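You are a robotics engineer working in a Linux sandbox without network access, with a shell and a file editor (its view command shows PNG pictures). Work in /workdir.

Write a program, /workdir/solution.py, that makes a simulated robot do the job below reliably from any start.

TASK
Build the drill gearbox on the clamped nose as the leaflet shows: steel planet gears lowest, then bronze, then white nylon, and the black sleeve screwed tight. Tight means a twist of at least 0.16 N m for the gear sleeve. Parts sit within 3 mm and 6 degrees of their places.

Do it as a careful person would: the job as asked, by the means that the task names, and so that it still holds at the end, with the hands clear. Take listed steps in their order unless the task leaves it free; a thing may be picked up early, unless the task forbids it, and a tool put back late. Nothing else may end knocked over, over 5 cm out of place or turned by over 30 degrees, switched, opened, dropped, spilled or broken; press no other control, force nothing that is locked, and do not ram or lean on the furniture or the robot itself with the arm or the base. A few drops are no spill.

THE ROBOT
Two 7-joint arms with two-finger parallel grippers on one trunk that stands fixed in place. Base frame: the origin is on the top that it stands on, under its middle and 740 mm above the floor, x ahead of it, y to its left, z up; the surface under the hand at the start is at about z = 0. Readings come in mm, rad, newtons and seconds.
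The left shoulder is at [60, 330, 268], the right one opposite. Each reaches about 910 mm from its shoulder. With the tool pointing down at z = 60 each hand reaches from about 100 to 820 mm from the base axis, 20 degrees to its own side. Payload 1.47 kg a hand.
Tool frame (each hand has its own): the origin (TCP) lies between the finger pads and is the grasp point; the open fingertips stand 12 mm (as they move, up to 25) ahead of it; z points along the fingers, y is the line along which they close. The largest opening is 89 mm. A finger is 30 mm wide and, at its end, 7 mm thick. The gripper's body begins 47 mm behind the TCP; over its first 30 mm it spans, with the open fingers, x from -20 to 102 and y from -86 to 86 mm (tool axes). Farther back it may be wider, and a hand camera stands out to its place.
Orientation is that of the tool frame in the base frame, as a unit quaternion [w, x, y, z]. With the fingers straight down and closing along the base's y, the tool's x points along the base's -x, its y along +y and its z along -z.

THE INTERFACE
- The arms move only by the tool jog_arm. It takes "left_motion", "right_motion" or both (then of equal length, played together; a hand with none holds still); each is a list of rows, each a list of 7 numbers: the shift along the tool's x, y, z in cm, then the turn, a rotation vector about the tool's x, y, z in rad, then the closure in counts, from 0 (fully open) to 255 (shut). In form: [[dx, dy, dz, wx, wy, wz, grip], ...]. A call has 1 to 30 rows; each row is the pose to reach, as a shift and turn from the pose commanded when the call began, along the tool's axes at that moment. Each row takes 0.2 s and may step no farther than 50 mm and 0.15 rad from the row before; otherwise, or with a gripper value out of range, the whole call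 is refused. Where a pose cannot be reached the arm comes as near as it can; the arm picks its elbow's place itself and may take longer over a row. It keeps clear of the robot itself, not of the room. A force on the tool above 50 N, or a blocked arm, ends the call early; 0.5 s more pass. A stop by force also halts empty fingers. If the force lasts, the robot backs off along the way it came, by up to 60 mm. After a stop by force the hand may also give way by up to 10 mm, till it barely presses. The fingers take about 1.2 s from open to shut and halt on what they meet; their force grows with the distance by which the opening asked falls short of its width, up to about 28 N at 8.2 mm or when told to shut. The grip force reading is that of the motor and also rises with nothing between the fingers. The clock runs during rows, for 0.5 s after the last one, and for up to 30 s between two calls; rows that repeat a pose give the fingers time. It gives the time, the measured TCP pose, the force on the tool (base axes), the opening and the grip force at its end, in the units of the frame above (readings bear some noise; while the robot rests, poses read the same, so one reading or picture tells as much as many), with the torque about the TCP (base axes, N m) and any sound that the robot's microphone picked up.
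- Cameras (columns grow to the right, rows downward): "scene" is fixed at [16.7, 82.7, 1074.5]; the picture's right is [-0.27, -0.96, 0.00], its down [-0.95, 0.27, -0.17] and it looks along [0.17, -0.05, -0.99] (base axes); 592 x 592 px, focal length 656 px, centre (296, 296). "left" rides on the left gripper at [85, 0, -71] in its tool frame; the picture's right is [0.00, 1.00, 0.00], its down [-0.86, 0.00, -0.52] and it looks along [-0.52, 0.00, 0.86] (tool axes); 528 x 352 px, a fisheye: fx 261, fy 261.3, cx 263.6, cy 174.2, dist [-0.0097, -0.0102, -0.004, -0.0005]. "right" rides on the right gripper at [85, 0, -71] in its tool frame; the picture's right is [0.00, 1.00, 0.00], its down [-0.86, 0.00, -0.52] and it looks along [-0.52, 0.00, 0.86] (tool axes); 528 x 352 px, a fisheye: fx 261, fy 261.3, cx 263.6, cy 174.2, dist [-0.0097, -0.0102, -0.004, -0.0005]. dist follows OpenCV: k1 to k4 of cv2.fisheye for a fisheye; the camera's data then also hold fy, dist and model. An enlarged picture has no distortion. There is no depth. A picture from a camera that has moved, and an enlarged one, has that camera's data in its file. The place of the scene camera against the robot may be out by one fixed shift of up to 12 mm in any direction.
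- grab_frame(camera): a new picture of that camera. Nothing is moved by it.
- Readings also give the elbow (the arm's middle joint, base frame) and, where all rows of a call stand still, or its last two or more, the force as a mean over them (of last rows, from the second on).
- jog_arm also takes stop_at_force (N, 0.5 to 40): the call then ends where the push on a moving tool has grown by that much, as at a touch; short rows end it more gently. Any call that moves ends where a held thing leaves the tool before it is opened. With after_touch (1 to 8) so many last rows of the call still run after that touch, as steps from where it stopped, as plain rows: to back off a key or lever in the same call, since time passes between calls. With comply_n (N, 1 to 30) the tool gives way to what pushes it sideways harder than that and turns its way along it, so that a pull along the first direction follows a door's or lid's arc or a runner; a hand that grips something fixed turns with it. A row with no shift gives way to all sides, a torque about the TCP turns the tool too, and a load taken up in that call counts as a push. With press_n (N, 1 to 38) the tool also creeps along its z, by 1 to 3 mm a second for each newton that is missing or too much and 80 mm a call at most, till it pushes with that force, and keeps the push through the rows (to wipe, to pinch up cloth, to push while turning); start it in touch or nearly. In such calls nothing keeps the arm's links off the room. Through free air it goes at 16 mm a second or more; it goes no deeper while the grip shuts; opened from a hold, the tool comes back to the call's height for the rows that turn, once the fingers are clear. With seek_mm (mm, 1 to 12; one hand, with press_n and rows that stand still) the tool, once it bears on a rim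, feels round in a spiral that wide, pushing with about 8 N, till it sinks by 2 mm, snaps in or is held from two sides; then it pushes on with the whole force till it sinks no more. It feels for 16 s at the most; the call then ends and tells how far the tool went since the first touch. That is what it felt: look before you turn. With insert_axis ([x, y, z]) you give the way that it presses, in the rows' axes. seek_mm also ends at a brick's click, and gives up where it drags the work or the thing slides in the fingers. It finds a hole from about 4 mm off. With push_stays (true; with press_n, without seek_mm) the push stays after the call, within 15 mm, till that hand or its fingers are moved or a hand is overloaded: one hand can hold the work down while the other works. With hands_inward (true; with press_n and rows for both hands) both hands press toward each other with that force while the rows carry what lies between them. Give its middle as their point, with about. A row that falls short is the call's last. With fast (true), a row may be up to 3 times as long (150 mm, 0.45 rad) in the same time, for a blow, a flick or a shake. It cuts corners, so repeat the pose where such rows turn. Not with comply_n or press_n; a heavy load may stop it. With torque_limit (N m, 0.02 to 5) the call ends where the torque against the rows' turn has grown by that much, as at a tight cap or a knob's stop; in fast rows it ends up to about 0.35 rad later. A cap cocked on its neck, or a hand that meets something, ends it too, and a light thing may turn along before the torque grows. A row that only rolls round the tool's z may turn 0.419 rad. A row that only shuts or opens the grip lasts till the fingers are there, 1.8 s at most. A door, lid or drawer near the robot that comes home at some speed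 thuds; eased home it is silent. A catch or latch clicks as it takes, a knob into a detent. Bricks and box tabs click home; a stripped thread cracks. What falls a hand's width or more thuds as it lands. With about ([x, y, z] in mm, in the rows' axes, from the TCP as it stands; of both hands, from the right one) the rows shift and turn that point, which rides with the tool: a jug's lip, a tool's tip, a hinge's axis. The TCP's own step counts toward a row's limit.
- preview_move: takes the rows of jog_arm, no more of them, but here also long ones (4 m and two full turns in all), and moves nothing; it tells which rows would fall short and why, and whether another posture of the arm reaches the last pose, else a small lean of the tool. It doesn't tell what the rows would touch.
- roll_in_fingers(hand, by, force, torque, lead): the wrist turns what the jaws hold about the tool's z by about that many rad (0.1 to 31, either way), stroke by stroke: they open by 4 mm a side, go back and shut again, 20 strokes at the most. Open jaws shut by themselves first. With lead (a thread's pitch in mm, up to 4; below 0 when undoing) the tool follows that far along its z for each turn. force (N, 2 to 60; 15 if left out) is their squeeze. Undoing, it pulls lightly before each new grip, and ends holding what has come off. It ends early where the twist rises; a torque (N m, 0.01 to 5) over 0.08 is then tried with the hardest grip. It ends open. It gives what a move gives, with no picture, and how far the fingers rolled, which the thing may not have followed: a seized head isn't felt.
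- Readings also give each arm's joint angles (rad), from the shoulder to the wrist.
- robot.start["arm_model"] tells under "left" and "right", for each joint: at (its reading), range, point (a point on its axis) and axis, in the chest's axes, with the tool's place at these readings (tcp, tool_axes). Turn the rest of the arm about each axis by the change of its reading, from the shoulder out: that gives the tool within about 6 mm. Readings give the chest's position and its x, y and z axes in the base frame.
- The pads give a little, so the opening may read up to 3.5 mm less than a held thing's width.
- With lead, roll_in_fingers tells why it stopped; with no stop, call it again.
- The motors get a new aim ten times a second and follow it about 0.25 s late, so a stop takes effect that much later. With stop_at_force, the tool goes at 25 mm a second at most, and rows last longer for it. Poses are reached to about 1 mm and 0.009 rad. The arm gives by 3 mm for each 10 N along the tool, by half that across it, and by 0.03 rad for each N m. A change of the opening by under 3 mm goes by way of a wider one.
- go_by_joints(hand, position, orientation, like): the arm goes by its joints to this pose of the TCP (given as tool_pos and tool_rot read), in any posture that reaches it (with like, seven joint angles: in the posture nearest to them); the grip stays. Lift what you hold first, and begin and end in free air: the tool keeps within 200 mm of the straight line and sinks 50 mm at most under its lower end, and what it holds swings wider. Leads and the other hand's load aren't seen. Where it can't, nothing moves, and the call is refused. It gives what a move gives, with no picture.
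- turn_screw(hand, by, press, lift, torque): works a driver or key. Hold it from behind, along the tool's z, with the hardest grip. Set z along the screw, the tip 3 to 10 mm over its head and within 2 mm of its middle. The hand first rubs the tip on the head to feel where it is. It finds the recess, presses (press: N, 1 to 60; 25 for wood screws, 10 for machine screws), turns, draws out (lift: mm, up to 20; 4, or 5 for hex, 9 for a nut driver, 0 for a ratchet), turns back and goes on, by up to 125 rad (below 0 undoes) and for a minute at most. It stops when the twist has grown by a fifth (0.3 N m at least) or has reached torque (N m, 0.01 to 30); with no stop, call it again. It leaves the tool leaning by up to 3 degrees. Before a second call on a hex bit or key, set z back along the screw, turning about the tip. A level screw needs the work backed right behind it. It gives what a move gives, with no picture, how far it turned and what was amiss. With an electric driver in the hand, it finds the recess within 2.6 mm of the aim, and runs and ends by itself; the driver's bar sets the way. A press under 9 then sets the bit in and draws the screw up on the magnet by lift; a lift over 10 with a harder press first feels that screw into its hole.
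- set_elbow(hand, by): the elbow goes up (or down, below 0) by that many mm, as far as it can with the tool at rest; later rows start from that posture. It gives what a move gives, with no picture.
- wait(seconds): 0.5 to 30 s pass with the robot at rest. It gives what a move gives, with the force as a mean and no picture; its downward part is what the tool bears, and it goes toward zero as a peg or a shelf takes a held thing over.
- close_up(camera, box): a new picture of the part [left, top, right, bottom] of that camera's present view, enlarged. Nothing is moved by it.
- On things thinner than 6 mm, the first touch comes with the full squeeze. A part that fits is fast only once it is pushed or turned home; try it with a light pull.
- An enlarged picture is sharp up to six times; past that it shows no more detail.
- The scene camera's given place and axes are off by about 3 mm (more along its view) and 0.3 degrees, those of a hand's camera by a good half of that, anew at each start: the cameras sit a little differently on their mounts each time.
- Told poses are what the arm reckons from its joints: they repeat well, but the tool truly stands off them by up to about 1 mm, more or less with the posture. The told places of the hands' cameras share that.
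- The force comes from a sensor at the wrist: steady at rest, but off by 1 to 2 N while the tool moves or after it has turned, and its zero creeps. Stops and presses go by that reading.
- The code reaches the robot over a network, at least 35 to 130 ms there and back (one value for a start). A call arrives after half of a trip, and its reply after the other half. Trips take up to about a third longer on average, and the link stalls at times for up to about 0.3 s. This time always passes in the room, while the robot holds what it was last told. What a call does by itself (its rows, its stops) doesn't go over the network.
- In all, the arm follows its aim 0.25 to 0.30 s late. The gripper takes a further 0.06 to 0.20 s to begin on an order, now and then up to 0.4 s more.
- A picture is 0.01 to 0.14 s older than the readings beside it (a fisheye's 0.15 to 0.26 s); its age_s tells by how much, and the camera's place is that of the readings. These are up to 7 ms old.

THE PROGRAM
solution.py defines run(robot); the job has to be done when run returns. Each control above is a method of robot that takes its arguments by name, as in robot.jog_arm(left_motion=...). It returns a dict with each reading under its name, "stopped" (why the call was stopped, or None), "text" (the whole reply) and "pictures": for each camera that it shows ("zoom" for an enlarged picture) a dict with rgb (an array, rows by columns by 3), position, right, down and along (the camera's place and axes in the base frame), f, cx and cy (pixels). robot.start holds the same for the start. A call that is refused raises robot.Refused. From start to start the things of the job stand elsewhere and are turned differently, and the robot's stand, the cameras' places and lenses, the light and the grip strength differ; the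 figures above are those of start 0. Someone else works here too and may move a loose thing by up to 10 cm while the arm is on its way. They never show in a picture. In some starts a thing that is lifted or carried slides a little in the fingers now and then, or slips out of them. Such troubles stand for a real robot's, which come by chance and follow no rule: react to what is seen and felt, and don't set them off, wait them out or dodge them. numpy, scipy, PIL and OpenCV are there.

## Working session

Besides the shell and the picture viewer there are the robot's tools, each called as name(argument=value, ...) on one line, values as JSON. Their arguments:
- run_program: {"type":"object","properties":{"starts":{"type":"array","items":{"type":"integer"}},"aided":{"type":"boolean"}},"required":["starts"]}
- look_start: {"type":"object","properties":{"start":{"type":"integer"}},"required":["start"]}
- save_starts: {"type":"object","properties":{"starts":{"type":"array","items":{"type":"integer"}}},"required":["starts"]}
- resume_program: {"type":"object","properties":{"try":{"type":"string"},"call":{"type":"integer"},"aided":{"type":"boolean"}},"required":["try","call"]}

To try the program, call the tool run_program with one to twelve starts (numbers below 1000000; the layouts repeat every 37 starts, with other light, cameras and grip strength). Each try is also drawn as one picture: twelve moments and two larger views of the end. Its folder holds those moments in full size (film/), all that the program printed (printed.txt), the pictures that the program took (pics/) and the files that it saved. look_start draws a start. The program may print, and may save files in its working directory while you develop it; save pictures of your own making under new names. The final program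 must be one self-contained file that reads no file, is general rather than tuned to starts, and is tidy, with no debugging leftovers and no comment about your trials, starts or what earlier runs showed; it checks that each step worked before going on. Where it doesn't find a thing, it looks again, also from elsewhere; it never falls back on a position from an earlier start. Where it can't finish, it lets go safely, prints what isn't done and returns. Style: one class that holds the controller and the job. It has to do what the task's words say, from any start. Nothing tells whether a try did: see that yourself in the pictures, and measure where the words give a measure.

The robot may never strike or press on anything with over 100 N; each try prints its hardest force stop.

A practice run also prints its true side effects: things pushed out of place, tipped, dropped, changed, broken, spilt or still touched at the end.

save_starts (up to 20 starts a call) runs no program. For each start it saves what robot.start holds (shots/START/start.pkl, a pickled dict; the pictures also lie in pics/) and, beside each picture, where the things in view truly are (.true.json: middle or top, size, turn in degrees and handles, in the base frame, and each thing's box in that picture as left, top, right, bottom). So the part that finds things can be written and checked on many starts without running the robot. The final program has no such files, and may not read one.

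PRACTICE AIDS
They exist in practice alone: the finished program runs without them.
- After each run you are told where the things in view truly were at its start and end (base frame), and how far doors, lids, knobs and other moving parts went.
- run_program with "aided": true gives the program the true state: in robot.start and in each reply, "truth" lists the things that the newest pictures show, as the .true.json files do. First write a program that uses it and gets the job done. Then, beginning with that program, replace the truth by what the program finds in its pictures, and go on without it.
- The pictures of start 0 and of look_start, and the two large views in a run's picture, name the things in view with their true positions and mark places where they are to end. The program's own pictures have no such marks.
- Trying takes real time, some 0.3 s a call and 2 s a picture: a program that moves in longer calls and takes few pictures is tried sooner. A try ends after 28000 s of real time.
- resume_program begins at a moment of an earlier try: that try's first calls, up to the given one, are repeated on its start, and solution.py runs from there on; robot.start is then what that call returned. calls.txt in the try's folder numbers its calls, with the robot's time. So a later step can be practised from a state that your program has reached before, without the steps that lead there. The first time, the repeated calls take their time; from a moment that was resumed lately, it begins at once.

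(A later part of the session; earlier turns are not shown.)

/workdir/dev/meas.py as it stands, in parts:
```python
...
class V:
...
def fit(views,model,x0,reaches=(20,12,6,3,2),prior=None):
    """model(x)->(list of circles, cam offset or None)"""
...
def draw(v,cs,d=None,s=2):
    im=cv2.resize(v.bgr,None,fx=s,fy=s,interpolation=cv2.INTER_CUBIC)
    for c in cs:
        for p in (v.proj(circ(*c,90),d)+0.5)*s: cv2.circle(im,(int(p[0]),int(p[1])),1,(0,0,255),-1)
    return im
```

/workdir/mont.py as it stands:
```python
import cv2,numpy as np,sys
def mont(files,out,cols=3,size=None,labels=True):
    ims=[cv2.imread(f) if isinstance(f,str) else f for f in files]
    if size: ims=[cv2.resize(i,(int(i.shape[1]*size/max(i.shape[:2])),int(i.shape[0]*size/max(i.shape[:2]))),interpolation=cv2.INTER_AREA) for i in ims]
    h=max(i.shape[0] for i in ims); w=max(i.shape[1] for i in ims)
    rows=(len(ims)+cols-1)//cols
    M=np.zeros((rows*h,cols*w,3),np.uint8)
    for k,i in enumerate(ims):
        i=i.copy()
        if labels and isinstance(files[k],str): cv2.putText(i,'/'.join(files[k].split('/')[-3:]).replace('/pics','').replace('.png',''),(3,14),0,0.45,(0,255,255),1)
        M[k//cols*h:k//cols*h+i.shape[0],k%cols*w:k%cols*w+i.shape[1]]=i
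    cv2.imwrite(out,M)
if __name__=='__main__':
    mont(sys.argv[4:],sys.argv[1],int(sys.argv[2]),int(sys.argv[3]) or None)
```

View /tmp/a.png

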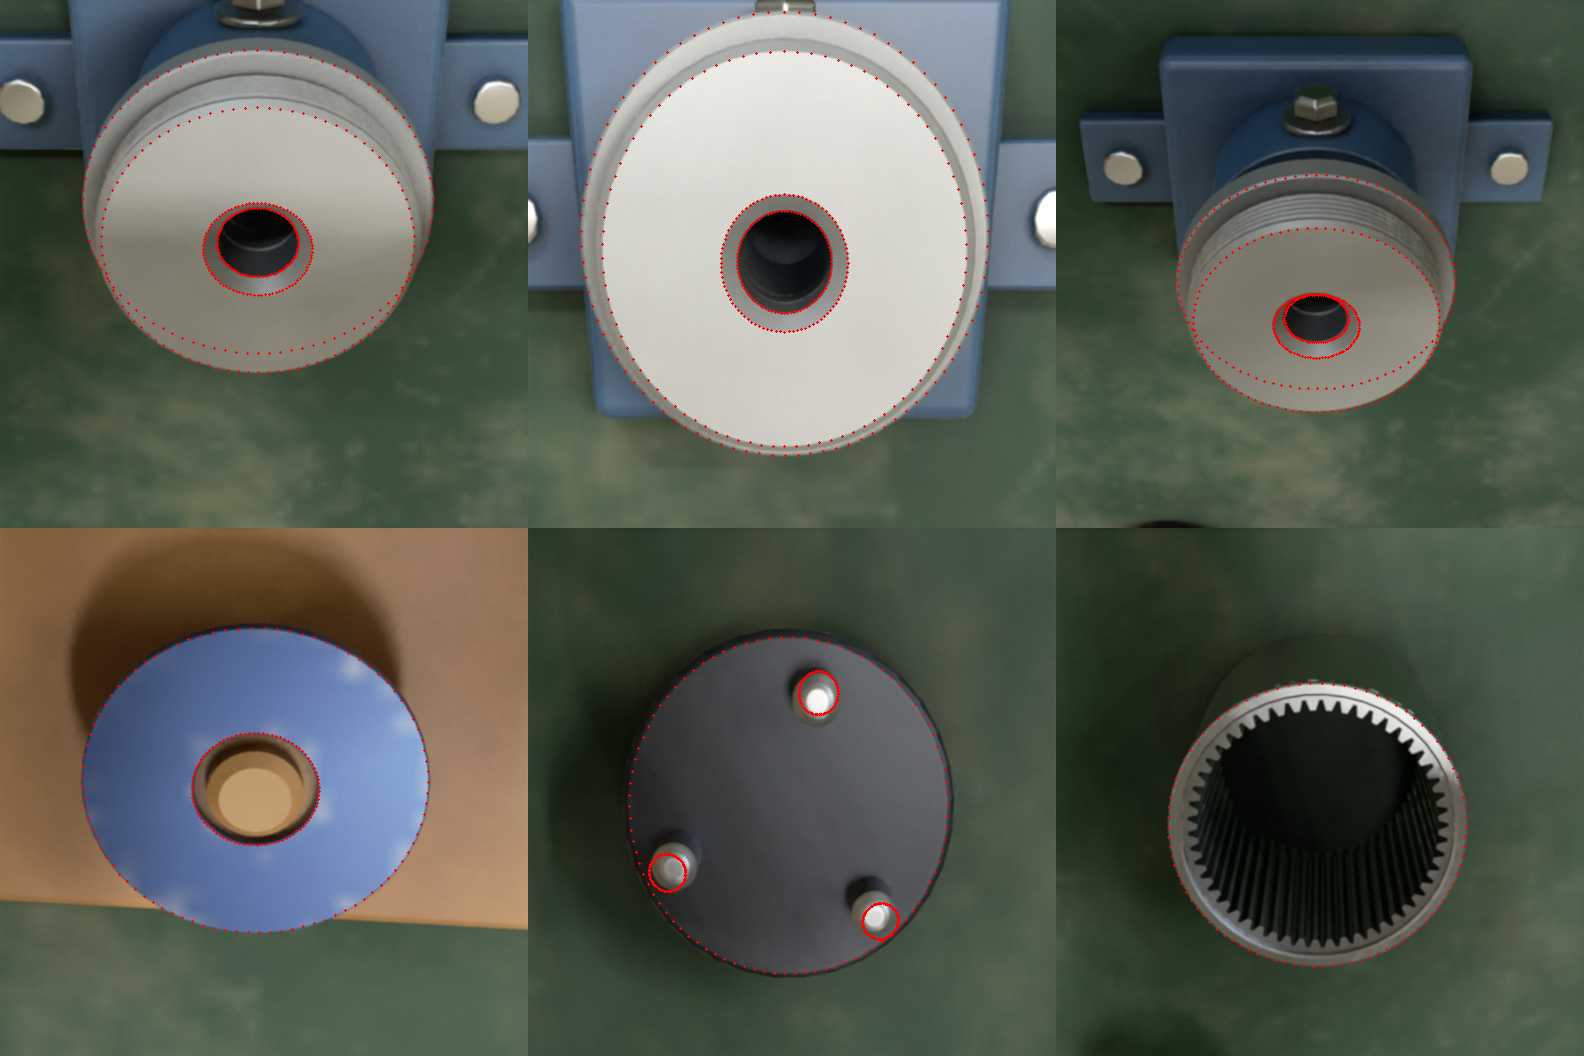

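```bash
cd /workdir
cat > dev/base.py <<'E'
import numpy as np, cv2, time, os, pickle
from scipy.spatial.transform import Rotation as Rot
np.set_printoptions(precision=2,suppress=True)
BASE={'left':np.array([60,330.]),'right':np.array([60,-330.])}
def wrap(a): return (a+np.pi)%(2*np.pi)-np.pi
def down(cam):
    c,s=np.cos(cam),np.sin(cam)
    return np.array([[c,s,0],[s,-c,0],[0,0,-1.]])
def az(h,p): return np.arctan2(p[1]-BASE[h][1],p[0]-BASE[h][0])
def counts(w): return float(np.clip(np.interp(w,[-0.8,8.1,18.9,36.6,54,72.2,88.8],[255,230,200,150,100,50,0]),0,255))
class B:
    def __init__(s,robot,grip=None):
        s.robot=robot; s.r=robot.start; s.grip=grip or {'left':0,'right':0}; s.n=0
        s.logf=open('log.txt','w'); s.truth={}
    def log(s,*a):
        print(*a,file=s.logf); s.logf.flush()
    def call(s,name,**k):
        r=getattr(s.robot,name)(**k); s.n+=1
        if 'left_tool_pos' in r: s.r=r
        return r
    def pose(s,h):
        q=s.r[h+'_tool_rot']
        return np.array(s.r[h+'_tool_pos'],float),Rot.from_quat([q[1],q[2],q[3],q[0]]).as_matrix()
    def rep(s,h,t=''):
        r=s.r; p,R=s.pose(h)
        extra=[l for l in r['text'].split('\n') if not l.startswith(('left_','right_','clock','chest'))]
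        s.log(s.n,t,p,'cam %.1f'%np.degrees(np.arctan2(R[1,0],R[0,0])),'F',r[h+'_wrist_force'],'T',r[h+'_wrist_torque'],'w',r[h+'_gripper_width'],r[h+'_finger_force'],extra or '')
    def path(s,h,poses,quiet=False,**k):
        while poses:
            p0,R0=s.pose(h); rows=[]
            for p,R in poses[:22]:
                rows.append([*map(float,R0.T@(p-p0)/10),*map(float,Rot.from_matrix(R0.T@R).as_rotvec()),s.grip[h]])
            poses=poses[22:]
            r=s.call('jog_arm',**{h+'_motion':rows},**k)
            if r['stopped']: break
        if not quiet or r['stopped']: s.rep(h,'path')
        return r
    def move(s,h,p,R=None,step=40,hold=0,**k):
        p0,R0=s.pose(h); R=R0 if R is None else R; p=np.array(p,float)
        w=Rot.from_matrix(R0.T@R).as_rotvec()
        n=int(max(1,np.ceil(np.linalg.norm(p-p0)/step),np.ceil(np.linalg.norm(w)/0.13)))
        P=[(p0+(p-p0)*i/n,R0@Rot.from_rotvec(w*i/n).as_matrix()) for i in range(1,n+1)]
        return s.path(h,P+P[-1:]*hold,**k)
    def travel(s,h,p,cam,z=170):
        p0,R0=s.pose(h); p=np.array(p,float)
        r0=wrap(np.arctan2(R0[1,0],R0[0,0])-az(h,p0)); r1=wrap(cam-az(h,p))
        z=max(z,p[2]); a=np.array([*p0[:2],z]); b=np.array([*p[:2],z]); P=[]
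        def seg(a,b,ra,rb):
            n=int(max(1,np.ceil(np.linalg.norm(b-a)/40),np.ceil((abs(rb-ra)+abs(az(h,a)-az(h,b))*1.3)/0.125)))
            for i in range(1,n+1):
                q=a+(b-a)*i/n; P.append((q,down(az(h,q)+ra+(rb-ra)*i/n)))
        seg(p0,a,r0,r0); seg(a,b,r0,r1); seg(b,p,r1,r1)
        return s.path(h,P+P[-1:])
    def set_grip(s,h,g):
        s.grip[h]=g
        r=s.call('jog_arm',**{h+'_motion':[[0,0,0,0,0,0,g]]}); s.rep(h,'grip')
        return r
    def rel(s,h,d,turn=0,n=1,hold=0,**k):
        p,R=s.pose(h); d=R.T@np.array(d,float)/10
        rows=[[*map(float,d*i/n),0,0,turn*i/n,s.grip[h]] for i in range(1,n+1)]
        r=s.call('jog_arm',**{h+'_motion':rows+rows[-1:]*hold},**k); s.rep(h,'rel')
        return r
    def settle(s,h,p,R,tol=0.3):
        for i in range(6):
            q,_=s.pose(h); e=np.array(p)-q
            if np.hypot(*e[:2])<tol: break
            s.move(h,q+e*0.7,R,hold=1,quiet=True)
        s.rep(h,'settled')
    def frame(s,c):
        return s.call('grab_frame',camera=c)['pictures'][c]
    def zoom(s,c,box):
        r=s.call('close_up',camera=c,box=[float(b) for b in box])
        if 'truth' in r: s.truth=r['truth']
        return r['pictures']['zoom']
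    def fishpix(s,h,P):
        p,R=s.pose(h); d=R.T@(np.array(P,float)-p)-np.array([85,0,-71.])
        v=np.array([d[1],d@[-0.8566,0,-0.5159],d@[-0.5159,0,0.8566]])
        r=np.hypot(v[0],v[1]); th=np.arctan2(r,v[2])
        return np.array([263.6,174.2])+261*th*v[:2]/max(r,1e-9)
    def look(s,h,P,half=44):
        u,v=s.fishpix(h,P)
        return s.zoom(h,[u-half,v-half,u+half,v+half])
E
cat > dev/e4.py <<'E'
def run(robot):
    b=B(robot)
    h='right'
    N=np.array([219.4,-18.5,62.])
    cam=np.radians(90)
    b.travel(h,[350,60,50],cam)
    for w in (88.8,70,57,44,38,25,13,0):
        b.set_grip(h,counts(w) if w else 255)
        b.move(h,[350,60,30]); b.move(h,[350,60,5],step=1.5,stop_at_force=2)
        b.move(h,[350,60,35],quiet=True)
    b.set_grip(h,counts(55))
    S=np.array([169.,143,43]); cam=np.radians(30)
    b.travel(h,[*S[:2],110],cam)
    b.look(h,S,60)
    b.move(h,[*S[:2],43+20],step=10)
    b.set_grip(h,255)
    b.look(h,S,60)
    b.travel(h,[*N[:2],62+41+22+10],cam)
    b.look(h,N+[0,0,30],90)
    b.settle(h,[*N[:2],135],down(cam))
    b.move(h,[*N[:2],80],step=3,stop_at_force=4)
    b.look(h,N,60)
E
cat dev/base.py dev/e4.py > solution.py
```

```text
(no output)
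```

run_program(starts=[0])

```text
start 0: the program ran to its end; ended at 60 s after 46 calls; force stops 0; side effects: gb spindle is still touched; picture: runs/008_start0/film.png
truly, at the start (base frame, mm): output spindle middle [169.0, 143.0, 27.0], turned -38.0 degrees; steel planet gear middle [290.0, 186.0, 5.0], turned 80.0 degrees; steel planet gear middle [284.0, 111.0, 5.0], turned 76.0 degrees; steel planet gear middle [324.0, 166.0, 5.0], turned -68.0 degrees; planet carrier middle [179.0, -118.0, 11.0], turned 151.0 degrees; bronze planet gear middle [253.0, 144.0, 5.0], turned 51.0 degrees; bronze planet gear middle [214.0, 80.0, 5.0], turned 100.0 degrees; bronze planet gear middle [111.0, 160.0, 5.0], turned -148.0 degrees; planet carrier middle [111.0, -200.0, 11.0], turned 17.0 degrees; nylon planet gear middle [354.0, 219.0, 5.0], turned -40.0 degrees; nylon planet gear middle [257.0, 280.0, 5.0], turned 151.0 degrees; nylon planet gear middle [183.0, 145.0, 5.0], turned -143.0 degrees; ring gear middle [133.0, 57.0, 22.0], turned 5.0 degrees; thrust washer middle [276.0, -169.0, 27.0], turned 87.0 degrees; drill motor middle [387.0, -67.0, 38.0], turned -49.0 degrees; gear sleeve middle [43.0, 201.0, 29.0], turned 110.0 degrees
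truly, at the end (base frame, mm): output spindle middle [220.0, -18.0, 87.0], turned -38.0 degrees; steel planet gear middle [290.0, 186.0, 5.0], turned 80.0 degrees; steel planet gear middle [284.0, 111.0, 5.0], turned 76.0 degrees; steel planet gear middle [324.0, 166.0, 5.0], turned -68.0 degrees; planet carrier middle [179.0, -118.0, 11.0], turned 151.0 degrees; bronze planet gear middle [253.0, 144.0, 5.0], turned 51.0 degrees; bronze planet gear middle [214.0, 80.0, 5.0], turned 100.0 degrees; bronze planet gear middle [111.0, 160.0, 5.0], turned -148.0 degrees; planet carrier middle [111.0, -200.0, 11.0], turned 17.0 degrees; nylon planet gear middle [354.0, 219.0, 5.0], turned -40.0 degrees; nylon planet gear middle [257.0, 280.0, 5.0], turned 151.0 degrees; nylon planet gear middle [183.0, 145.0, 5.0], turned -143.0 degrees; ring gear middle [133.0, 57.0, 22.0], turned 5.0 degrees; thrust washer middle [276.0, -169.0, 27.0], turned 87.0 degrees; drill motor middle [387.0, -67.0, 38.0], turned -49.0 degrees; gear sleeve middle [43.0, 201.0, 29.0], turned 110.0 degrees
```

```bash
cd /workdir; d=$(ls -d runs/* | tail -1); cat $d/log.txt | cut -c1-250; python3 mont.py /tmp/a.png 4 440 $d/pics/*zoom.png
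```

```text
2 path [349.7  60.   50.4] cam 89.7 F [0.0, -0.5, -0.3] T [0.07, -0.08, 0.05] w 88.8 0.1 ["right joints allow a turn about the tool's z of: [4.363, -3.142]"]
3 grip [349.7  59.9  50.4] cam 89.7 F [0.1, -0.3, -0.1] T [0.03, -0.06, 0.06] w 88.8 0.1 ["right joints allow a turn about the tool's z of: [4.363, -3.142]"]
4 path [350.9  59.9  29.7] cam 89.7 F [-0.4, -0.1, -0.1] T [0.0, -0.13, 0.06] w 88.8 0.1 ["right joints allow a turn about the tool's z of: [4.363, -3.142]"]
5 path [349.9  60.2  12.5] cam 89.7 F [0.3, 0.3, 0.1] T [-0.05, 0.02, 0.0] w 88.8 0.1 ["right joints allow a turn about the tool's z of: [4.363, -3.142]", "stopped in row 14 (right hand): the force on the tool changed by as much as was asked; the com
7 grip [349.6  60.1  35.3] cam 89.7 F [0.3, 0.2, -0.1] T [-0.03, 0.05, -0.01] w 68.8 0.1 ["right joints allow a turn about the tool's z of: [4.363, -3.142]"]
8 path [350.7  59.9  29.7] cam 89.7 F [-0.4, -0.3, 0.1] T [0.04, -0.07, -0.01] w 68.8 0.0 ["right joints allow a turn about the tool's z of: [4.363, -3.142]"]
9 path [350.3  59.7  19.1] cam 89.7 F [-0.4, -0.1, 0.8] T [0.02, -0.04, 0.0] w 68.8 0.0 ["right joints allow a turn about the tool's z of: [4.363, -3.142]", "stopped in row 9 (right hand): the force on the tool changed by as much as was asked; the co
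11 grip [350.1  60.   35.2] cam 89.7 F [0.1, -0.1, -0.4] T [0.02, 0.01, 0.0] w 57.0 0.0 ["right joints allow a turn about the tool's z of: [4.363, -3.142]"]
12 path [350.4  60.1  29.5] cam 89.7 F [-0.1, 0.2, 0.2] T [-0.03, -0.02, 0.01] w 57.0 0.1 ["right joints allow a turn about the tool's z of: [4.363, -3.142]"]
13 path [350.   59.9  21.8] cam 89.7 F [0.1, -0.3, 0.4] T [0.01, 0.06, -0.02] w 57.0 0.1 ["right joints allow a turn about the tool's z of: [4.363, -3.142]", "stopped in row 7 (right hand): the force on the tool changed by as much as was asked; the c
15 grip [349.9  60.1  35.6] cam 89.7 F [0.5, 0.4, 0.0] T [-0.07, 0.09, 0.0] w 44.0 0.1 ["right joints allow a turn about the tool's z of: [4.363, -3.142]"]
16 path [349.9  60.   29.5] cam 89.7 F [0.5, -0.3, -0.4] T [0.05, 0.09, 0.01] w 44.0 0.1 ["right joints allow a turn about the tool's z of: [4.363, -3.142]"]
17 path [350.1  60.4  23.8] cam 89.7 F [-0.6, 0.1, 1.2] T [-0.06, -0.07, -0.01] w 44.0 0.1 ["right joints allow a turn about the tool's z of: [4.363, -3.142]", "stopped in row 6 (right hand): the force on the tool changed by as much as was asked; the
19 grip [349.6  59.6  34.6] cam 89.7 F [-0.2, 0.1, 0.3] T [-0.03, -0.03, 0.0] w 38.1 0.2 ["right joints allow a turn about the tool's z of: [4.363, -3.142]"]
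20 path [350.2  60.7  30.1] cam 89.7 F [0.0, 0.1, 0.2] T [-0.01, -0.01, 0.0] w 38.1 0.1 ["right joints allow a turn about the tool's z of: [4.363, -3.142]"]
21 path [350.2  60.5  24.4] cam 89.7 F [-0.3, 0.4, 0.0] T [-0.05, -0.05, 0.0] w 38.1 0.1 ["right joints allow a turn about the tool's z of: [4.363, -3.142]", "stopped in row 6 (right hand): the force on the tool changed by as much as was asked; the c
23 grip [349.3  59.4  35.2] cam 89.7 F [-0.4, 0.6, 0.2] T [-0.09, -0.06, 0.01] w 24.8 0.1 ["right joints allow a turn about the tool's z of: [4.363, -3.142]"]
24 path [350.8  60.6  29.3] cam 89.7 F [-0.1, 0.0, 0.1] T [0.0, 0.0, 0.01] w 24.8 0.1 ["right joints allow a turn about the tool's z of: [4.363, -3.142]"]
25 path [350.7  60.5  25.3] cam 89.7 F [-0.2, 0.4, 0.1] T [-0.08, 0.0, -0.01] w 24.8 0.1 ["right joints allow a turn about the tool's z of: [4.363, -3.142]", "stopped in row 5 (right hand): the force on the tool changed by as much as was asked; the c
27 grip [349.4  59.9  35.2] cam 89.7 F [-0.3, 0.1, 0.2] T [-0.02, -0.05, 0.0] w 12.9 0.0 ["right joints allow a turn about the tool's z of: [4.363, -3.142]"]
28 path [350.7  59.8  29.9] cam 89.7 F [-0.6, 0.6, -0.2] T [-0.09, -0.09, -0.01] w 12.9 0.0 ["right joints allow a turn about the tool's z of: [4.363, -3.142]"]
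29 path [350.6  59.9  25.5] cam 89.7 F [0.1, -0.4, 0.4] T [0.02, 0.03, 0.01] w 12.9 0.0 ["right joints allow a turn about the tool's z of: [4.363, -3.142]", "stopped in row 5 (right hand): the force on the tool changed by as much as was asked; the co
31 grip [349.2  59.7  34.6] cam 89.7 F [0.2, -0.3, 0.0] T [0.04, 0.04, 0.01] w 0.0 22.5 ["right joints allow a turn about the tool's z of: [4.363, -3.142]"]
32 path [350.9  60.3  30.1] cam 89.7 F [0.4, 0.0, 0.3] T [0.01, 0.06, 0.0] w 0.0 22.0 ["right joints allow a turn about the tool's z of: [4.363, -3.142]"]
33 path [350.4  60.1  24.2] cam 89.7 F [-0.1, 0.4, 0.0] T [-0.05, -0.02, 0.01] w 0.0 23.0 ["right joints allow a turn about the tool's z of: [4.363, -3.142]", "stopped in row 6 (right hand): the force on the tool changed by as much as was asked; the 
35 grip [350.5  60.2  35.6] cam 89.7 F [0.0, 0.0, -0.4] T [-0.01, 0.0, 0.01] w 54.8 0.2 ["right joints allow a turn about the tool's z of: [4.363, -3.142]"]
37 path [168.6 143.4 110. ] cam 30.1 F [0.1, -0.2, 0.0] T [0.02, -0.02, 0.02] w 54.8 0.0 ["right joints allow a turn about the tool's z of: [2.269, -4.538]"]
39 path [169.3 142.1  63.3] cam 30.1 F [0.1, 0.1, -0.4] T [-0.02, -0.03, 0.02] w 54.8 0.0 ["right joints allow a turn about the tool's z of: [2.269, -4.538]"]
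40 grip [169.  142.3  63.6] cam 30.1 F [-0.1, -0.1, 0.0] T [0.0, -0.04, 0.01] w 38.1 28.1 ["right joints allow a turn about the tool's z of: [2.269, -4.538]"]
42 path [218.9 -18.6 134.8] cam 30.0 F [-0.2, 0.0, -0.9] T [0.0, -0.05, 0.02] w 38.1 28.3 ["right joints allow a turn about the tool's z of: [3.316, -4.363]"]
44 settled [219.3 -18.4 134.5] cam 30.0 F [0.1, 0.1, -1.1] T [-0.04, -0.02, 0.02] w 38.1 27.9 ["right joints allow a turn about the tool's z of: [3.316, -4.363]"]
45 path [219.9 -18.8 123.4] cam 30.0 F [0.0, -1.0, -0.4] T [-0.02, -0.04, 0.0] w 38.1 28.3 ["right joints allow a turn about the tool's z of: [2.618, -4.363]", "stopped in row 6 (right hand): the force on the tool changed by as much as was asked; the
```

View /tmp/a.png

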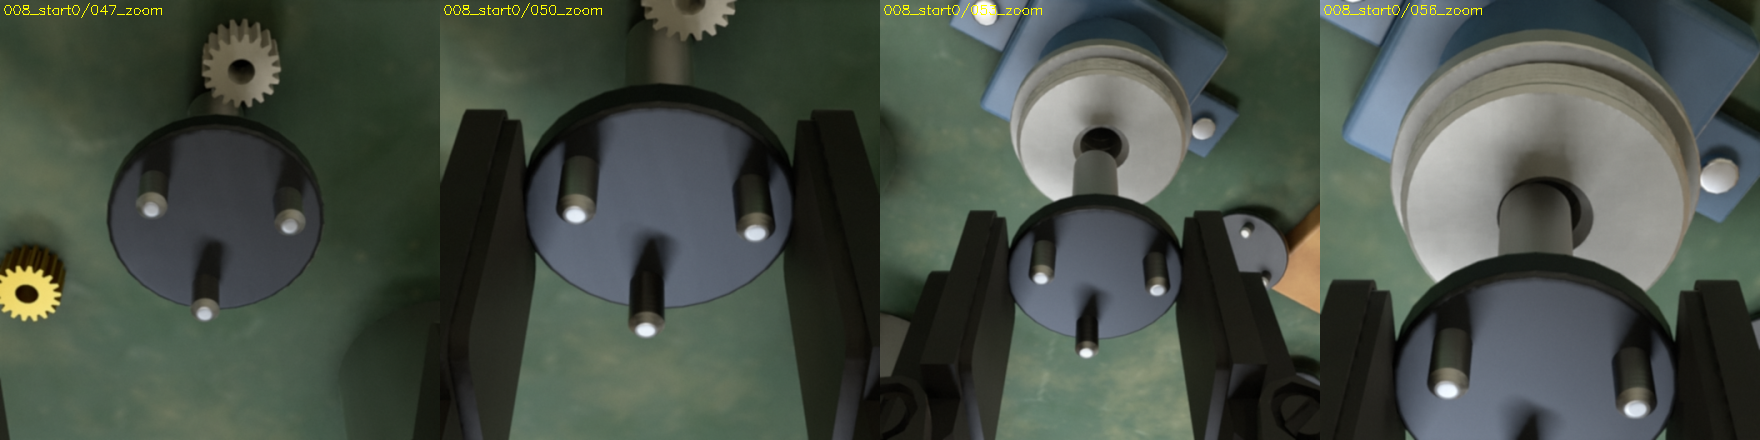

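```bash
cd /workdir; tail -1 runs/008_start0/log.txt
python3 - <<'E'
s=open('dev/base.py').read()
s=s.replace("""if not l.startswith(('left_','right_','clock','chest'))]""","""if not l.startswith(('left_','right_','clock','chest')) and 'joints allow' not in l]
        extra=[l.replace('the force on the tool changed by as much as was asked','TOUCH').replace('(right hand)','').replace('(left hand)','') for l in extra]""")
open('dev/base.py','w').write(s)
E
cat > dev/e5.py <<'E'
def run(robot):
    b=B(robot,{'left':0,'right':255})
    h='right'
    N=np.array([219.4,-18.5,62.])
    b.rel(h,[0,0,-12],n=8,comply_n=1,stop_at_force=8)
    b.look(h,N,70)
    b.rel(h,[0,0,-35],n=12,comply_n=1,stop_at_force=8)
    b.look(h,N,60)
    b.rel(h,[0,0,0],n=6,press_n=10)
    b.look(h,N,60)
    b.set_grip(h,counts(50))
    b.look(h,N,60)
    b.rel(h,[0,0,30])
    b.look(h,N,50)
    b.log([t for t in b.truth if 'spindle' in t['name']])
E
cat dev/base.py dev/e5.py > solution.py
```

```text
45 path [219.9 -18.8 123.4] cam 30.0 F [0.0, -1.0, -0.4] T [-0.02, -0.04, 0.0] w 38.1 28.3 ["right joints allow a turn about the tool's z of: [2.618, -4.363]", "stopped in row 6 (right hand): the force on the tool changed by as much as was asked; the commanded pose now lies on the row's line, as far along as the tool got"]
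```

resume_program(try="008_start0", call=46, aided=true)

```text
start 0: the program ran to its end; ended at 68 s after 10 calls; force stops 0; side effects: none; picture: runs/009_start0/film.png
truly, at the start (base frame, mm): output spindle middle [169.0, 143.0, 27.0], turned -38.0 degrees; steel planet gear middle [290.0, 186.0, 5.0], turned 80.0 degrees; steel planet gear middle [284.0, 111.0, 5.0], turned 76.0 degrees; steel planet gear middle [324.0, 166.0, 5.0], turned -68.0 degrees; planet carrier middle [179.0, -118.0, 11.0], turned 151.0 degrees; bronze planet gear middle [253.0, 144.0, 5.0], turned 51.0 degrees; bronze planet gear middle [214.0, 80.0, 5.0], turned 100.0 degrees; bronze planet gear middle [111.0, 160.0, 5.0], turned -148.0 degrees; planet carrier middle [111.0, -200.0, 11.0], turned 17.0 degrees; nylon planet gear middle [354.0, 219.0, 5.0], turned -40.0 degrees; nylon planet gear middle [257.0, 280.0, 5.0], turned 151.0 degrees; nylon planet gear middle [183.0, 145.0, 5.0], turned -143.0 degrees; ring gear middle [133.0, 57.0, 22.0], turned 5.0 degrees; thrust washer middle [276.0, -169.0, 27.0], turned 87.0 degrees; drill motor middle [387.0, -67.0, 38.0], turned -49.0 degrees; gear sleeve middle [43.0, 201.0, 29.0], turned 110.0 degrees
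truly, at the end (base frame, mm): output spindle middle [220.0, -20.0, 49.0], turned -41.0 degrees; steel planet gear middle [290.0, 186.0, 5.0], turned 80.0 degrees; steel planet gear middle [284.0, 111.0, 5.0], turned 76.0 degrees; steel planet gear middle [324.0, 166.0, 5.0], turned -68.0 degrees; planet carrier middle [179.0, -118.0, 11.0], turned 151.0 degrees; bronze planet gear middle [253.0, 144.0, 5.0], turned 51.0 degrees; bronze planet gear middle [214.0, 80.0, 5.0], turned 100.0 degrees; bronze planet gear middle [111.0, 160.0, 5.0], turned -148.0 degrees; planet carrier middle [111.0, -200.0, 11.0], turned 17.0 degrees; nylon planet gear middle [354.0, 219.0, 5.0], turned -40.0 degrees; nylon planet gear middle [257.0, 280.0, 5.0], turned 151.0 degrees; nylon planet gear middle [183.0, 145.0, 5.0], turned -143.0 degrees; ring gear middle [133.0, 57.0, 22.0], turned 5.0 degrees; thrust washer middle [276.0, -169.0, 27.0], turned 87.0 degrees; drill motor middle [387.0, -67.0, 38.0], turned -49.0 degrees; gear sleeve middle [43.0, 201.0, 29.0], turned 110.0 degrees
```

```bash
cd /workdir; d=$(ls -d runs/* | tail -1); cat $d/log.txt | cut -c1-400; python3 mont.py /tmp/a.png 5 350 $(ls $d/pics/*zoom.png | tail -5)
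```

```text
1 rel [221.  -18.2 122.9] cam 29.9 F [0.0, -0.8, 0.2] T [-0.02, 0.01, 0.0] w 38.1 27.8 ["stopped in row 5 : TOUCH; the commanded pose now lies on the row's line, as far along as the tool got"]
3 rel [222.  -18.9 121.8] cam 30.0 F [-0.2, -1.2, -0.9] T [-0.08, -0.01, 0.0] w 38.1 27.8 ["stopped in row 3 : TOUCH; the commanded pose now lies on the row's line, as far along as the tool got"]
5 rel [222.2 -18.7 111.1] cam 29.9 F [-2.3, -5.5, 9.2] T [-0.2, 0.11, 0.0] w 38.1 27.6 
7 grip [222.  -18.8 111.1] cam 29.9 F [0.5, -0.3, -0.6] T [0.05, 0.07, 0.01] w 49.6 0.1 
9 rel [222.  -18.  137.3] cam 29.9 F [0.1, 0.0, -0.4] T [0.02, 0.01, 0.0] w 49.6 0.1 
[{'name': 'output spindle', 'centre': [220.0, -20.0, 49.0], 'size': [38.0, 38.0, 53.0], 'yaw': -41.0, 'tilt': 0, 'foot_top_z': [22.0, 75.0]}]
```

View /tmp/a.png

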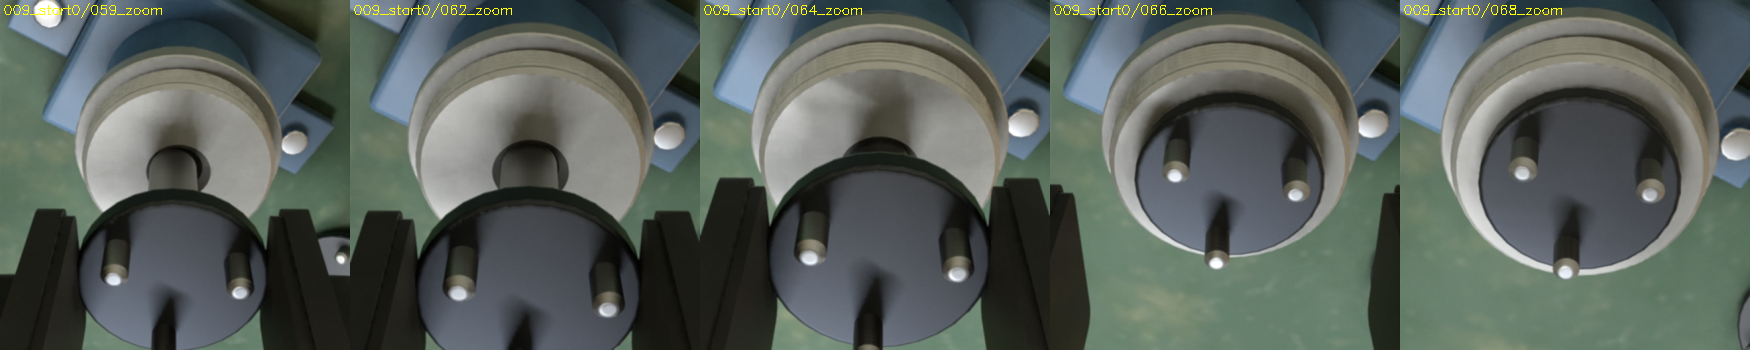

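```bash
cd /workdir; tail -3 runs/009_start0/calls.txt; cat > /tmp/m2.py <<'E'
import sys; sys.path[:0]=['/workdir','/workdir/dev']
from meas import *; from mont import mont
np.set_printoptions(precision=2,suppress=True)
vs=[V(f) for f in sorted(glob.glob('runs/009_start0/pics/*zoom.png'))][-2:]
d=np.array([0.68,0.32*0.857,0.32*0.516])
def m(y):
    a=y[3]+np.radians([0,120,240])
    return [(y[0]+y[4]*np.cos(t),y[1]+y[4]*np.sin(t),y[2],y[5]) for t in a],d
y,e=fit(vs,m,[219.4,-18.5,75,np.radians(-41),12.75,1.1],(12,6,3,2)); print(y,np.degrees(y[3]),e, m(y)[0])
y2,e=fit(vs,lambda q:([(q[0],q[1],q[2],q[3])],d),[219.4,-18.5,66.5,18.3],(6,3,2)); print(y2,e)
mont([draw(v,m(y)[0]+[y2],d,2)[200:900,150:950] for v in vs],'/tmp/a.png',2)
E
python3 /tmp/m2.py
```

```text
54 67.0 s close_up
55 67.8 s jog_arm
56 68.0 s close_up
[217.7  -19.15  73.08  -0.72  13.34   1.36] -41.439426008824206 0.4108145788619909 [(np.float64(227.69876104443142), np.float64(-27.981893989810132), np.float64(73.08349977631796), np.float64(1.364001942928587)), (np.float64(220.34199753038249), np.float64(-6.071852030857331), np.float64(73.08349977631796), np.float64(1.364001942928587)), (np.float64(205.04572635297086), np.float64(-23.398017103134563), np.float64(73.08349977631796), np.float64(1.364001942928587))]
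[217.64 -19.16  64.68  18.72] 0.8038378680595114
```

View /tmp/a.png

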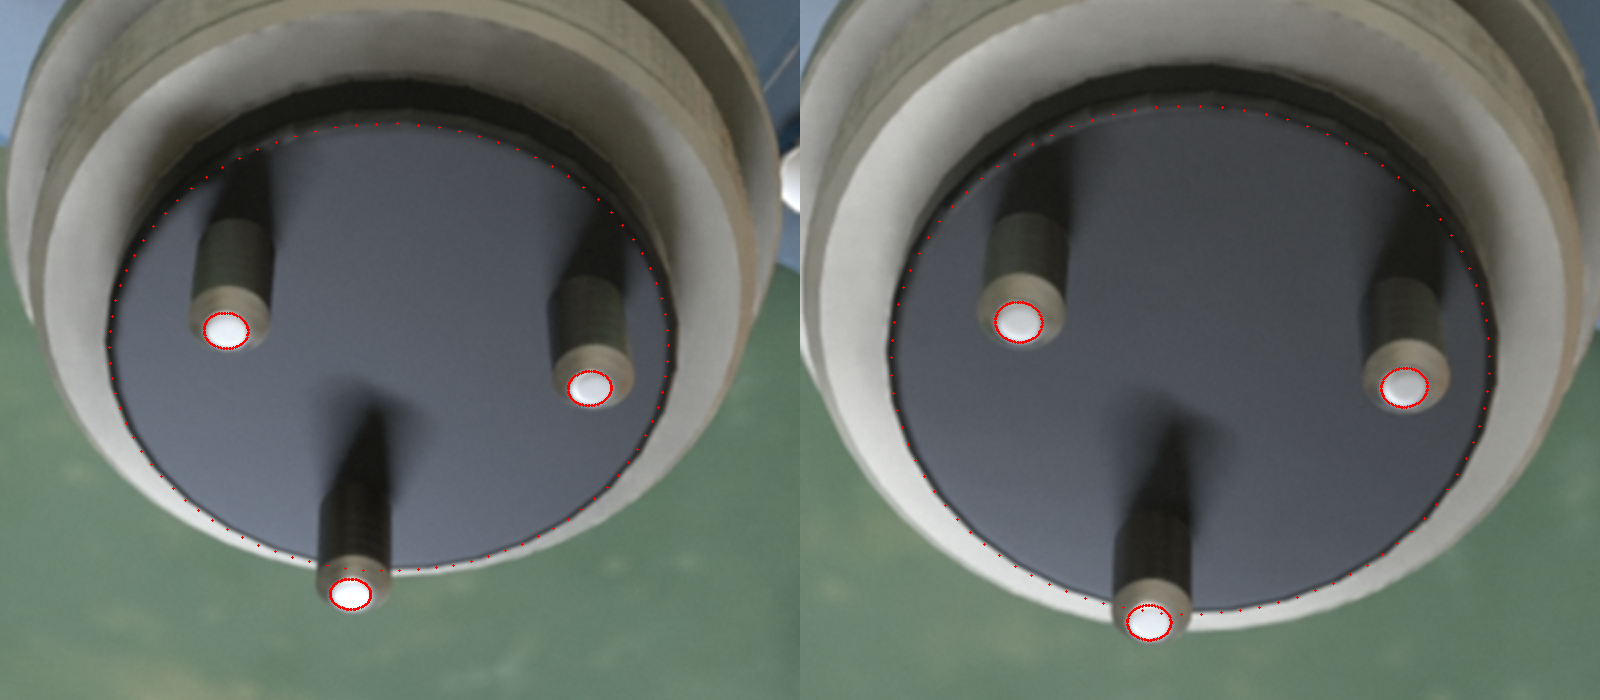

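```bash
cd /workdir
cat > dev/e6.py <<'E'
def run(robot):
    b=B(robot,{'left':0,'right':counts(50)})
    h='right'
    N=np.array([219.4,-18.5,62.])
    G=[[284,111],[290,186],[324,166]]
    for k,g in enumerate(G):
        a=np.radians(-41.4+120*k); pin=np.array([*(N[:2]+13.1*np.array([np.cos(a),np.sin(a)])),75])
        off=8 if k!=1 else -8
        camp=a+np.pi if off>0 else a
        g=np.array([*g,9.])+[-0.6,1.5,0]
        cam=np.radians([60,100,40][k]); R=down(cam)
        b.grip[h]=counts(22)
        b.travel(h,g-R[:,0]*off+[0,0,50],cam,z=140)
        b.settle(h,g-R[:,0]*off+[0,0,50],R); b.call('wait',seconds=0.5)
        b.look(h,g)
        b.move(h,g-R[:,0]*off+[0,0,19.5],R,step=10,hold=2)
        b.set_grip(h,255); b.call('wait',seconds=0.5)
        b.look(h,g)
        R=down(camp)
        p=pin-R[:,0]*off+[0,0,28.5+8]
        b.travel(h,p,camp,z=140); b.settle(h,p,R); b.call('wait',seconds=0.5)
        b.look(h,pin+[0,0,8],50)
        b.move(h,p-[0,0,19],R,step=1.5,stop_at_force=2); b.call('wait',seconds=0.5)
        b.look(h,pin,50)
        b.set_grip(h,counts(17))
        b.rel(h,[0,0,25],n=3,hold=2)
        b.look(h,N+[0,0,10],50)
        b.log([t for t in b.truth if t['centre'][2]>45])
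E
cat dev/base.py dev/e6.py > solution.py
```

```text
(no output)
```

resume_program(try="009_start0", call=56, aided=true)

```text
start 0: the program ran to its end; ended at 153 s after 75 calls; force stops 0; side effects: none; picture: runs/010_start0/film.png
truly, at the start (base frame, mm): output spindle middle [169.0, 143.0, 27.0], turned -38.0 degrees; steel planet gear middle [290.0, 186.0, 5.0], turned 80.0 degrees; steel planet gear middle [284.0, 111.0, 5.0], turned 76.0 degrees; steel planet gear middle [324.0, 166.0, 5.0], turned -68.0 degrees; planet carrier middle [179.0, -118.0, 11.0], turned 151.0 degrees; bronze planet gear middle [253.0, 144.0, 5.0], turned 51.0 degrees; bronze planet gear middle [214.0, 80.0, 5.0], turned 100.0 degrees; bronze planet gear middle [111.0, 160.0, 5.0], turned -148.0 degrees; planet carrier middle [111.0, -200.0, 11.0], turned 17.0 degrees; nylon planet gear middle [354.0, 219.0, 5.0], turned -40.0 degrees; nylon planet gear middle [257.0, 280.0, 5.0], turned 151.0 degrees; nylon planet gear middle [183.0, 145.0, 5.0], turned -143.0 degrees; ring gear middle [133.0, 57.0, 22.0], turned 5.0 degrees; thrust washer middle [276.0, -169.0, 27.0], turned 87.0 degrees; drill motor middle [387.0, -67.0, 38.0], turned -49.0 degrees; gear sleeve middle [43.0, 201.0, 29.0], turned 110.0 degrees
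truly, at the end (base frame, mm): output spindle middle [220.0, -20.0, 49.0], turned -39.0 degrees; steel planet gear middle [222.0, -6.0, 72.0], turned 58.0 degrees; steel planet gear middle [230.0, -28.0, 72.0], turned 146.0 degrees; steel planet gear middle [206.0, -24.0, 76.0], turned -96.0 degrees; planet carrier middle [179.0, -118.0, 11.0], turned 151.0 degrees; bronze planet gear middle [253.0, 144.0, 5.0], turned 51.0 degrees; bronze planet gear middle [214.0, 80.0, 5.0], turned 100.0 degrees; bronze planet gear middle [111.0, 160.0, 5.0], turned -148.0 degrees; planet carrier middle [111.0, -200.0, 11.0], turned 17.0 degrees; nylon planet gear middle [354.0, 219.0, 5.0], turned -40.0 degrees; nylon planet gear middle [257.0, 280.0, 5.0], turned 151.0 degrees; nylon planet gear middle [183.0, 145.0, 5.0], turned -143.0 degrees; ring gear middle [133.0, 57.0, 22.0], turned 5.0 degrees; thrust washer middle [276.0, -169.0, 27.0], turned 87.0 degrees; drill motor middle [387.0, -67.0, 38.0], turned -49.0 degrees; gear sleeve middle [43.0, 201.0, 29.0], turned 110.0 degrees
```

```bash
cd /workdir; d=$(ls -d runs/* | tail -1); cat $d/log.txt | cut -c1-700; python3 mont.py /tmp/a.png 5 350 $(ls $d/pics/*zoom.png | tail -15)
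```

```text
1 path [279.7 105.7  58.5] cam 60.1 F [-0.3, -0.1, -0.2] T [0.01, -0.05, 0.0] w 21.5 0.0 
7 settled [278.5 105.8  59.2] cam 60.0 F [-0.2, 0.2, -0.8] T [-0.03, -0.02, -0.01] w 21.5 0.2 
10 path [279.2 104.6  28.1] cam 60.0 F [-0.2, 0.2, -0.2] T [-0.03, -0.02, -0.01] w 21.5 0.1 
11 grip [279.6 105.   27.9] cam 60.0 F [0.1, 0.2, -0.3] T [-0.03, 0.02, -0.01] w 14.1 27.4 
14 path [235.3 -33.  111. ] cam 138.4 F [-0.1, 0.7, -0.5] T [-0.09, 0.06, -0.04] w 14.1 28.3 
17 settled [235.4 -32.5 111.5] cam 138.7 F [-0.1, 0.0, -0.3] T [0.01, 0.05, -0.05] w 14.1 27.8 
20 path [235.1 -31.8 103. ] cam 138.7 F [-0.3, 0.3, -0.3] T [-0.05, -0.05, 0.0] w 14.1 27.9 ["stopped in row 8 : TOUCH; the commanded pose now lies on the row's line, as far along as the tool got"]
23 grip [235.1 -31.8 103.1] cam 138.7 F [0.0, 0.2, 0.1] T [-0.02, 0.0, 0.0] w 16.6 0.0 
24 rel [235. -32. 128.] cam 138.7 F [-0.1, 0.5, 0.1] T [-0.09, -0.01, 0.0] w 16.6 0.0 
[{'name': 'output spindle', 'centre': [220.0, -20.0, 49.0], 'size': [38.0, 38.0, 53.0], 'yaw': -41.0, 'tilt': 0, 'foot_top_z': [22.0, 75.0]}, {'name': 'steel planet gear', 'centre': [230.0, -28.0, 72.0], 'size': [14.0, 13.0, 9.0], 'yaw': 143.0, 'tilt': 0, 'foot_top_z': [67.0, 76.0]}]
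26 path [288.6 195.2  58.2] cam 99.7 F [0.2, 0.3, 0.0] T [-0.05, -0.02, 0.02] w 21.8 0.1 
28 settled [288.  195.5  59.3] cam 99.7 F [0.0, -0.1, 0.2] T [0.01, -0.03, 0.02] w 21.8 0.0 
31 path [287.8 194.3  28.4] cam 100.3 F [0.4, 0.2, 0.1] T [-0.04, 0.02, 0.02] w 21.8 0.1 
32 grip [288.1 194.8  28.6] cam 100.3 F [0.1, 0.3, 0.1] T [-0.05, -0.02, 0.02] w 14.1 27.8 
35 path [222.7   2.4 110.7] cam 78.4 F [0.2, 0.2, 0.3] T [-0.05, -0.02, 0.02] w 14.1 27.6 
41 settled [223.6   2.  111.3] cam 78.9 F [0.1, 0.4, -0.1] T [-0.06, -0.04, 0.02] w 14.1 28.3 
44 path [224.4   2.6  95.1] cam 78.6 F [0.1, -0.1, 1.0] T [0.01, 0.04, 0.01] w 14.1 27.5 ["stopped in row 13 : TOUCH; the commanded pose now lies on the row's line, as far along as the tool got"]
47 grip [223.7   2.8  95.2] cam 78.6 F [-0.2, -0.1, 0.5] T [0.02, -0.03, 0.01] w 16.6 0.1 
48 rel [223.3   2.8 120.2] cam 78.6 F [-0.2, 0.0, 0.5] T [0.01, -0.03, 0.01] w 16.6 0.0 
[{'name': 'output spindle', 'centre': [220.0, -20.0, 49.0], 'size': [38.0, 38.0, 53.0], 'yaw': -39.0, 'tilt': 0, 'foot_top_z': [22.0, 75.0]}, {'name': 'steel planet gear', 'centre': [222.0, -6.0, 72.0], 'size': [14.0, 13.0, 9.0], 'yaw': 58.0, 'tilt': 0, 'foot_top_z': [67.0, 76.0]}, {'name': 'steel planet gear', 'centre': [230.0, -28.0, 72.0], 'size': [14.0, 13.0, 9.0], 'yaw': 146.0, 'tilt': 0, 'foot_top_z': [67.0, 76.0]}]
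50 path [317.7 161.9  58.6] cam 40.0 F [-0.4, 0.0, 0.2] T [0.0, -0.08, 0.01] w 21.8 0.1 
56 settled [316.7 161.9  59. ] cam 40.0 F [0.0, 0.2, 0.5] T [-0.04, -0.02, 0.01] w 21.8 0.1 
59 path [317.6 162.7  28.8] cam 40.0 F [0.1, -0.1, 0.2] T [0.01, 0.0, 0.01] w 21.8 0.1 
60 grip [317.6 162.7  28.9] cam 40.0 F [-0.3, 0.1, 0.8] T [-0.03, -0.05, 0.01] w 13.3 27.6 
63 path [199.3 -25.6 112.1] cam 18.9 F [0.0, 0.1, 0.0] T [-0.02, -0.03, 0.03] w 13.3 28.5 
67 settled [199.4 -25.3 110.9] cam 18.4 F [-0.4, -0.4, 0.2] T [0.07, -0.08, 0.02] w 13.3 28.2 
70 path [199.3 -25.5 104.2] cam 18.4 F [0.1, 0.3, 0.2] T [-0.05, 0.01, 0.0] w 13.3 27.6 ["stopped in row 7 : TOUCH; the commanded pose now lies on the row's line, as far along as the tool got"]
73 grip [199.3 -25.5 104.2] cam 18.4 F [0.2, 0.3, 0.3] T [-0.05, 0.02, 0.0] w 17.8 0.1 
74 rel [199.6 -24.9 129.4] cam 18.4 F [-0.1, 0.6, 0.1] T [-0.09, -0.01, 0.0] w 17.8 0.0 
[{'name': 'output spindle', 'centre': [220.0, -20.0, 49.0], 'size': [38.0, 38.0, 53.0], 'yaw': -39.0, 'tilt': 0, 'foot_top_z': [22.0, 75.0]}, {'name': 'steel planet gear', 'centre': [222.0, -6.0, 72.0], 'size': [14.0, 13.0, 9.0], 'yaw': 58.0, 'tilt': 0, 'foot_top_z': [67.0, 76.0]}, {'name': 'steel planet gear', 'centre': [230.0, -28.0, 72.0], 'size': [14.0, 13.0, 9.0], 'yaw': 146.0, 'tilt': 0, 'foot_top_z': [67.0, 76.0]}, {'name': 'steel planet gear', 'centre': [206.0, -24.0, 76.0], 'size': [14.0, 13.0, 9.0], 'yaw': -96.0, 'tilt': 32, 'foot_top_z': [68.0, 84.0]}]
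```

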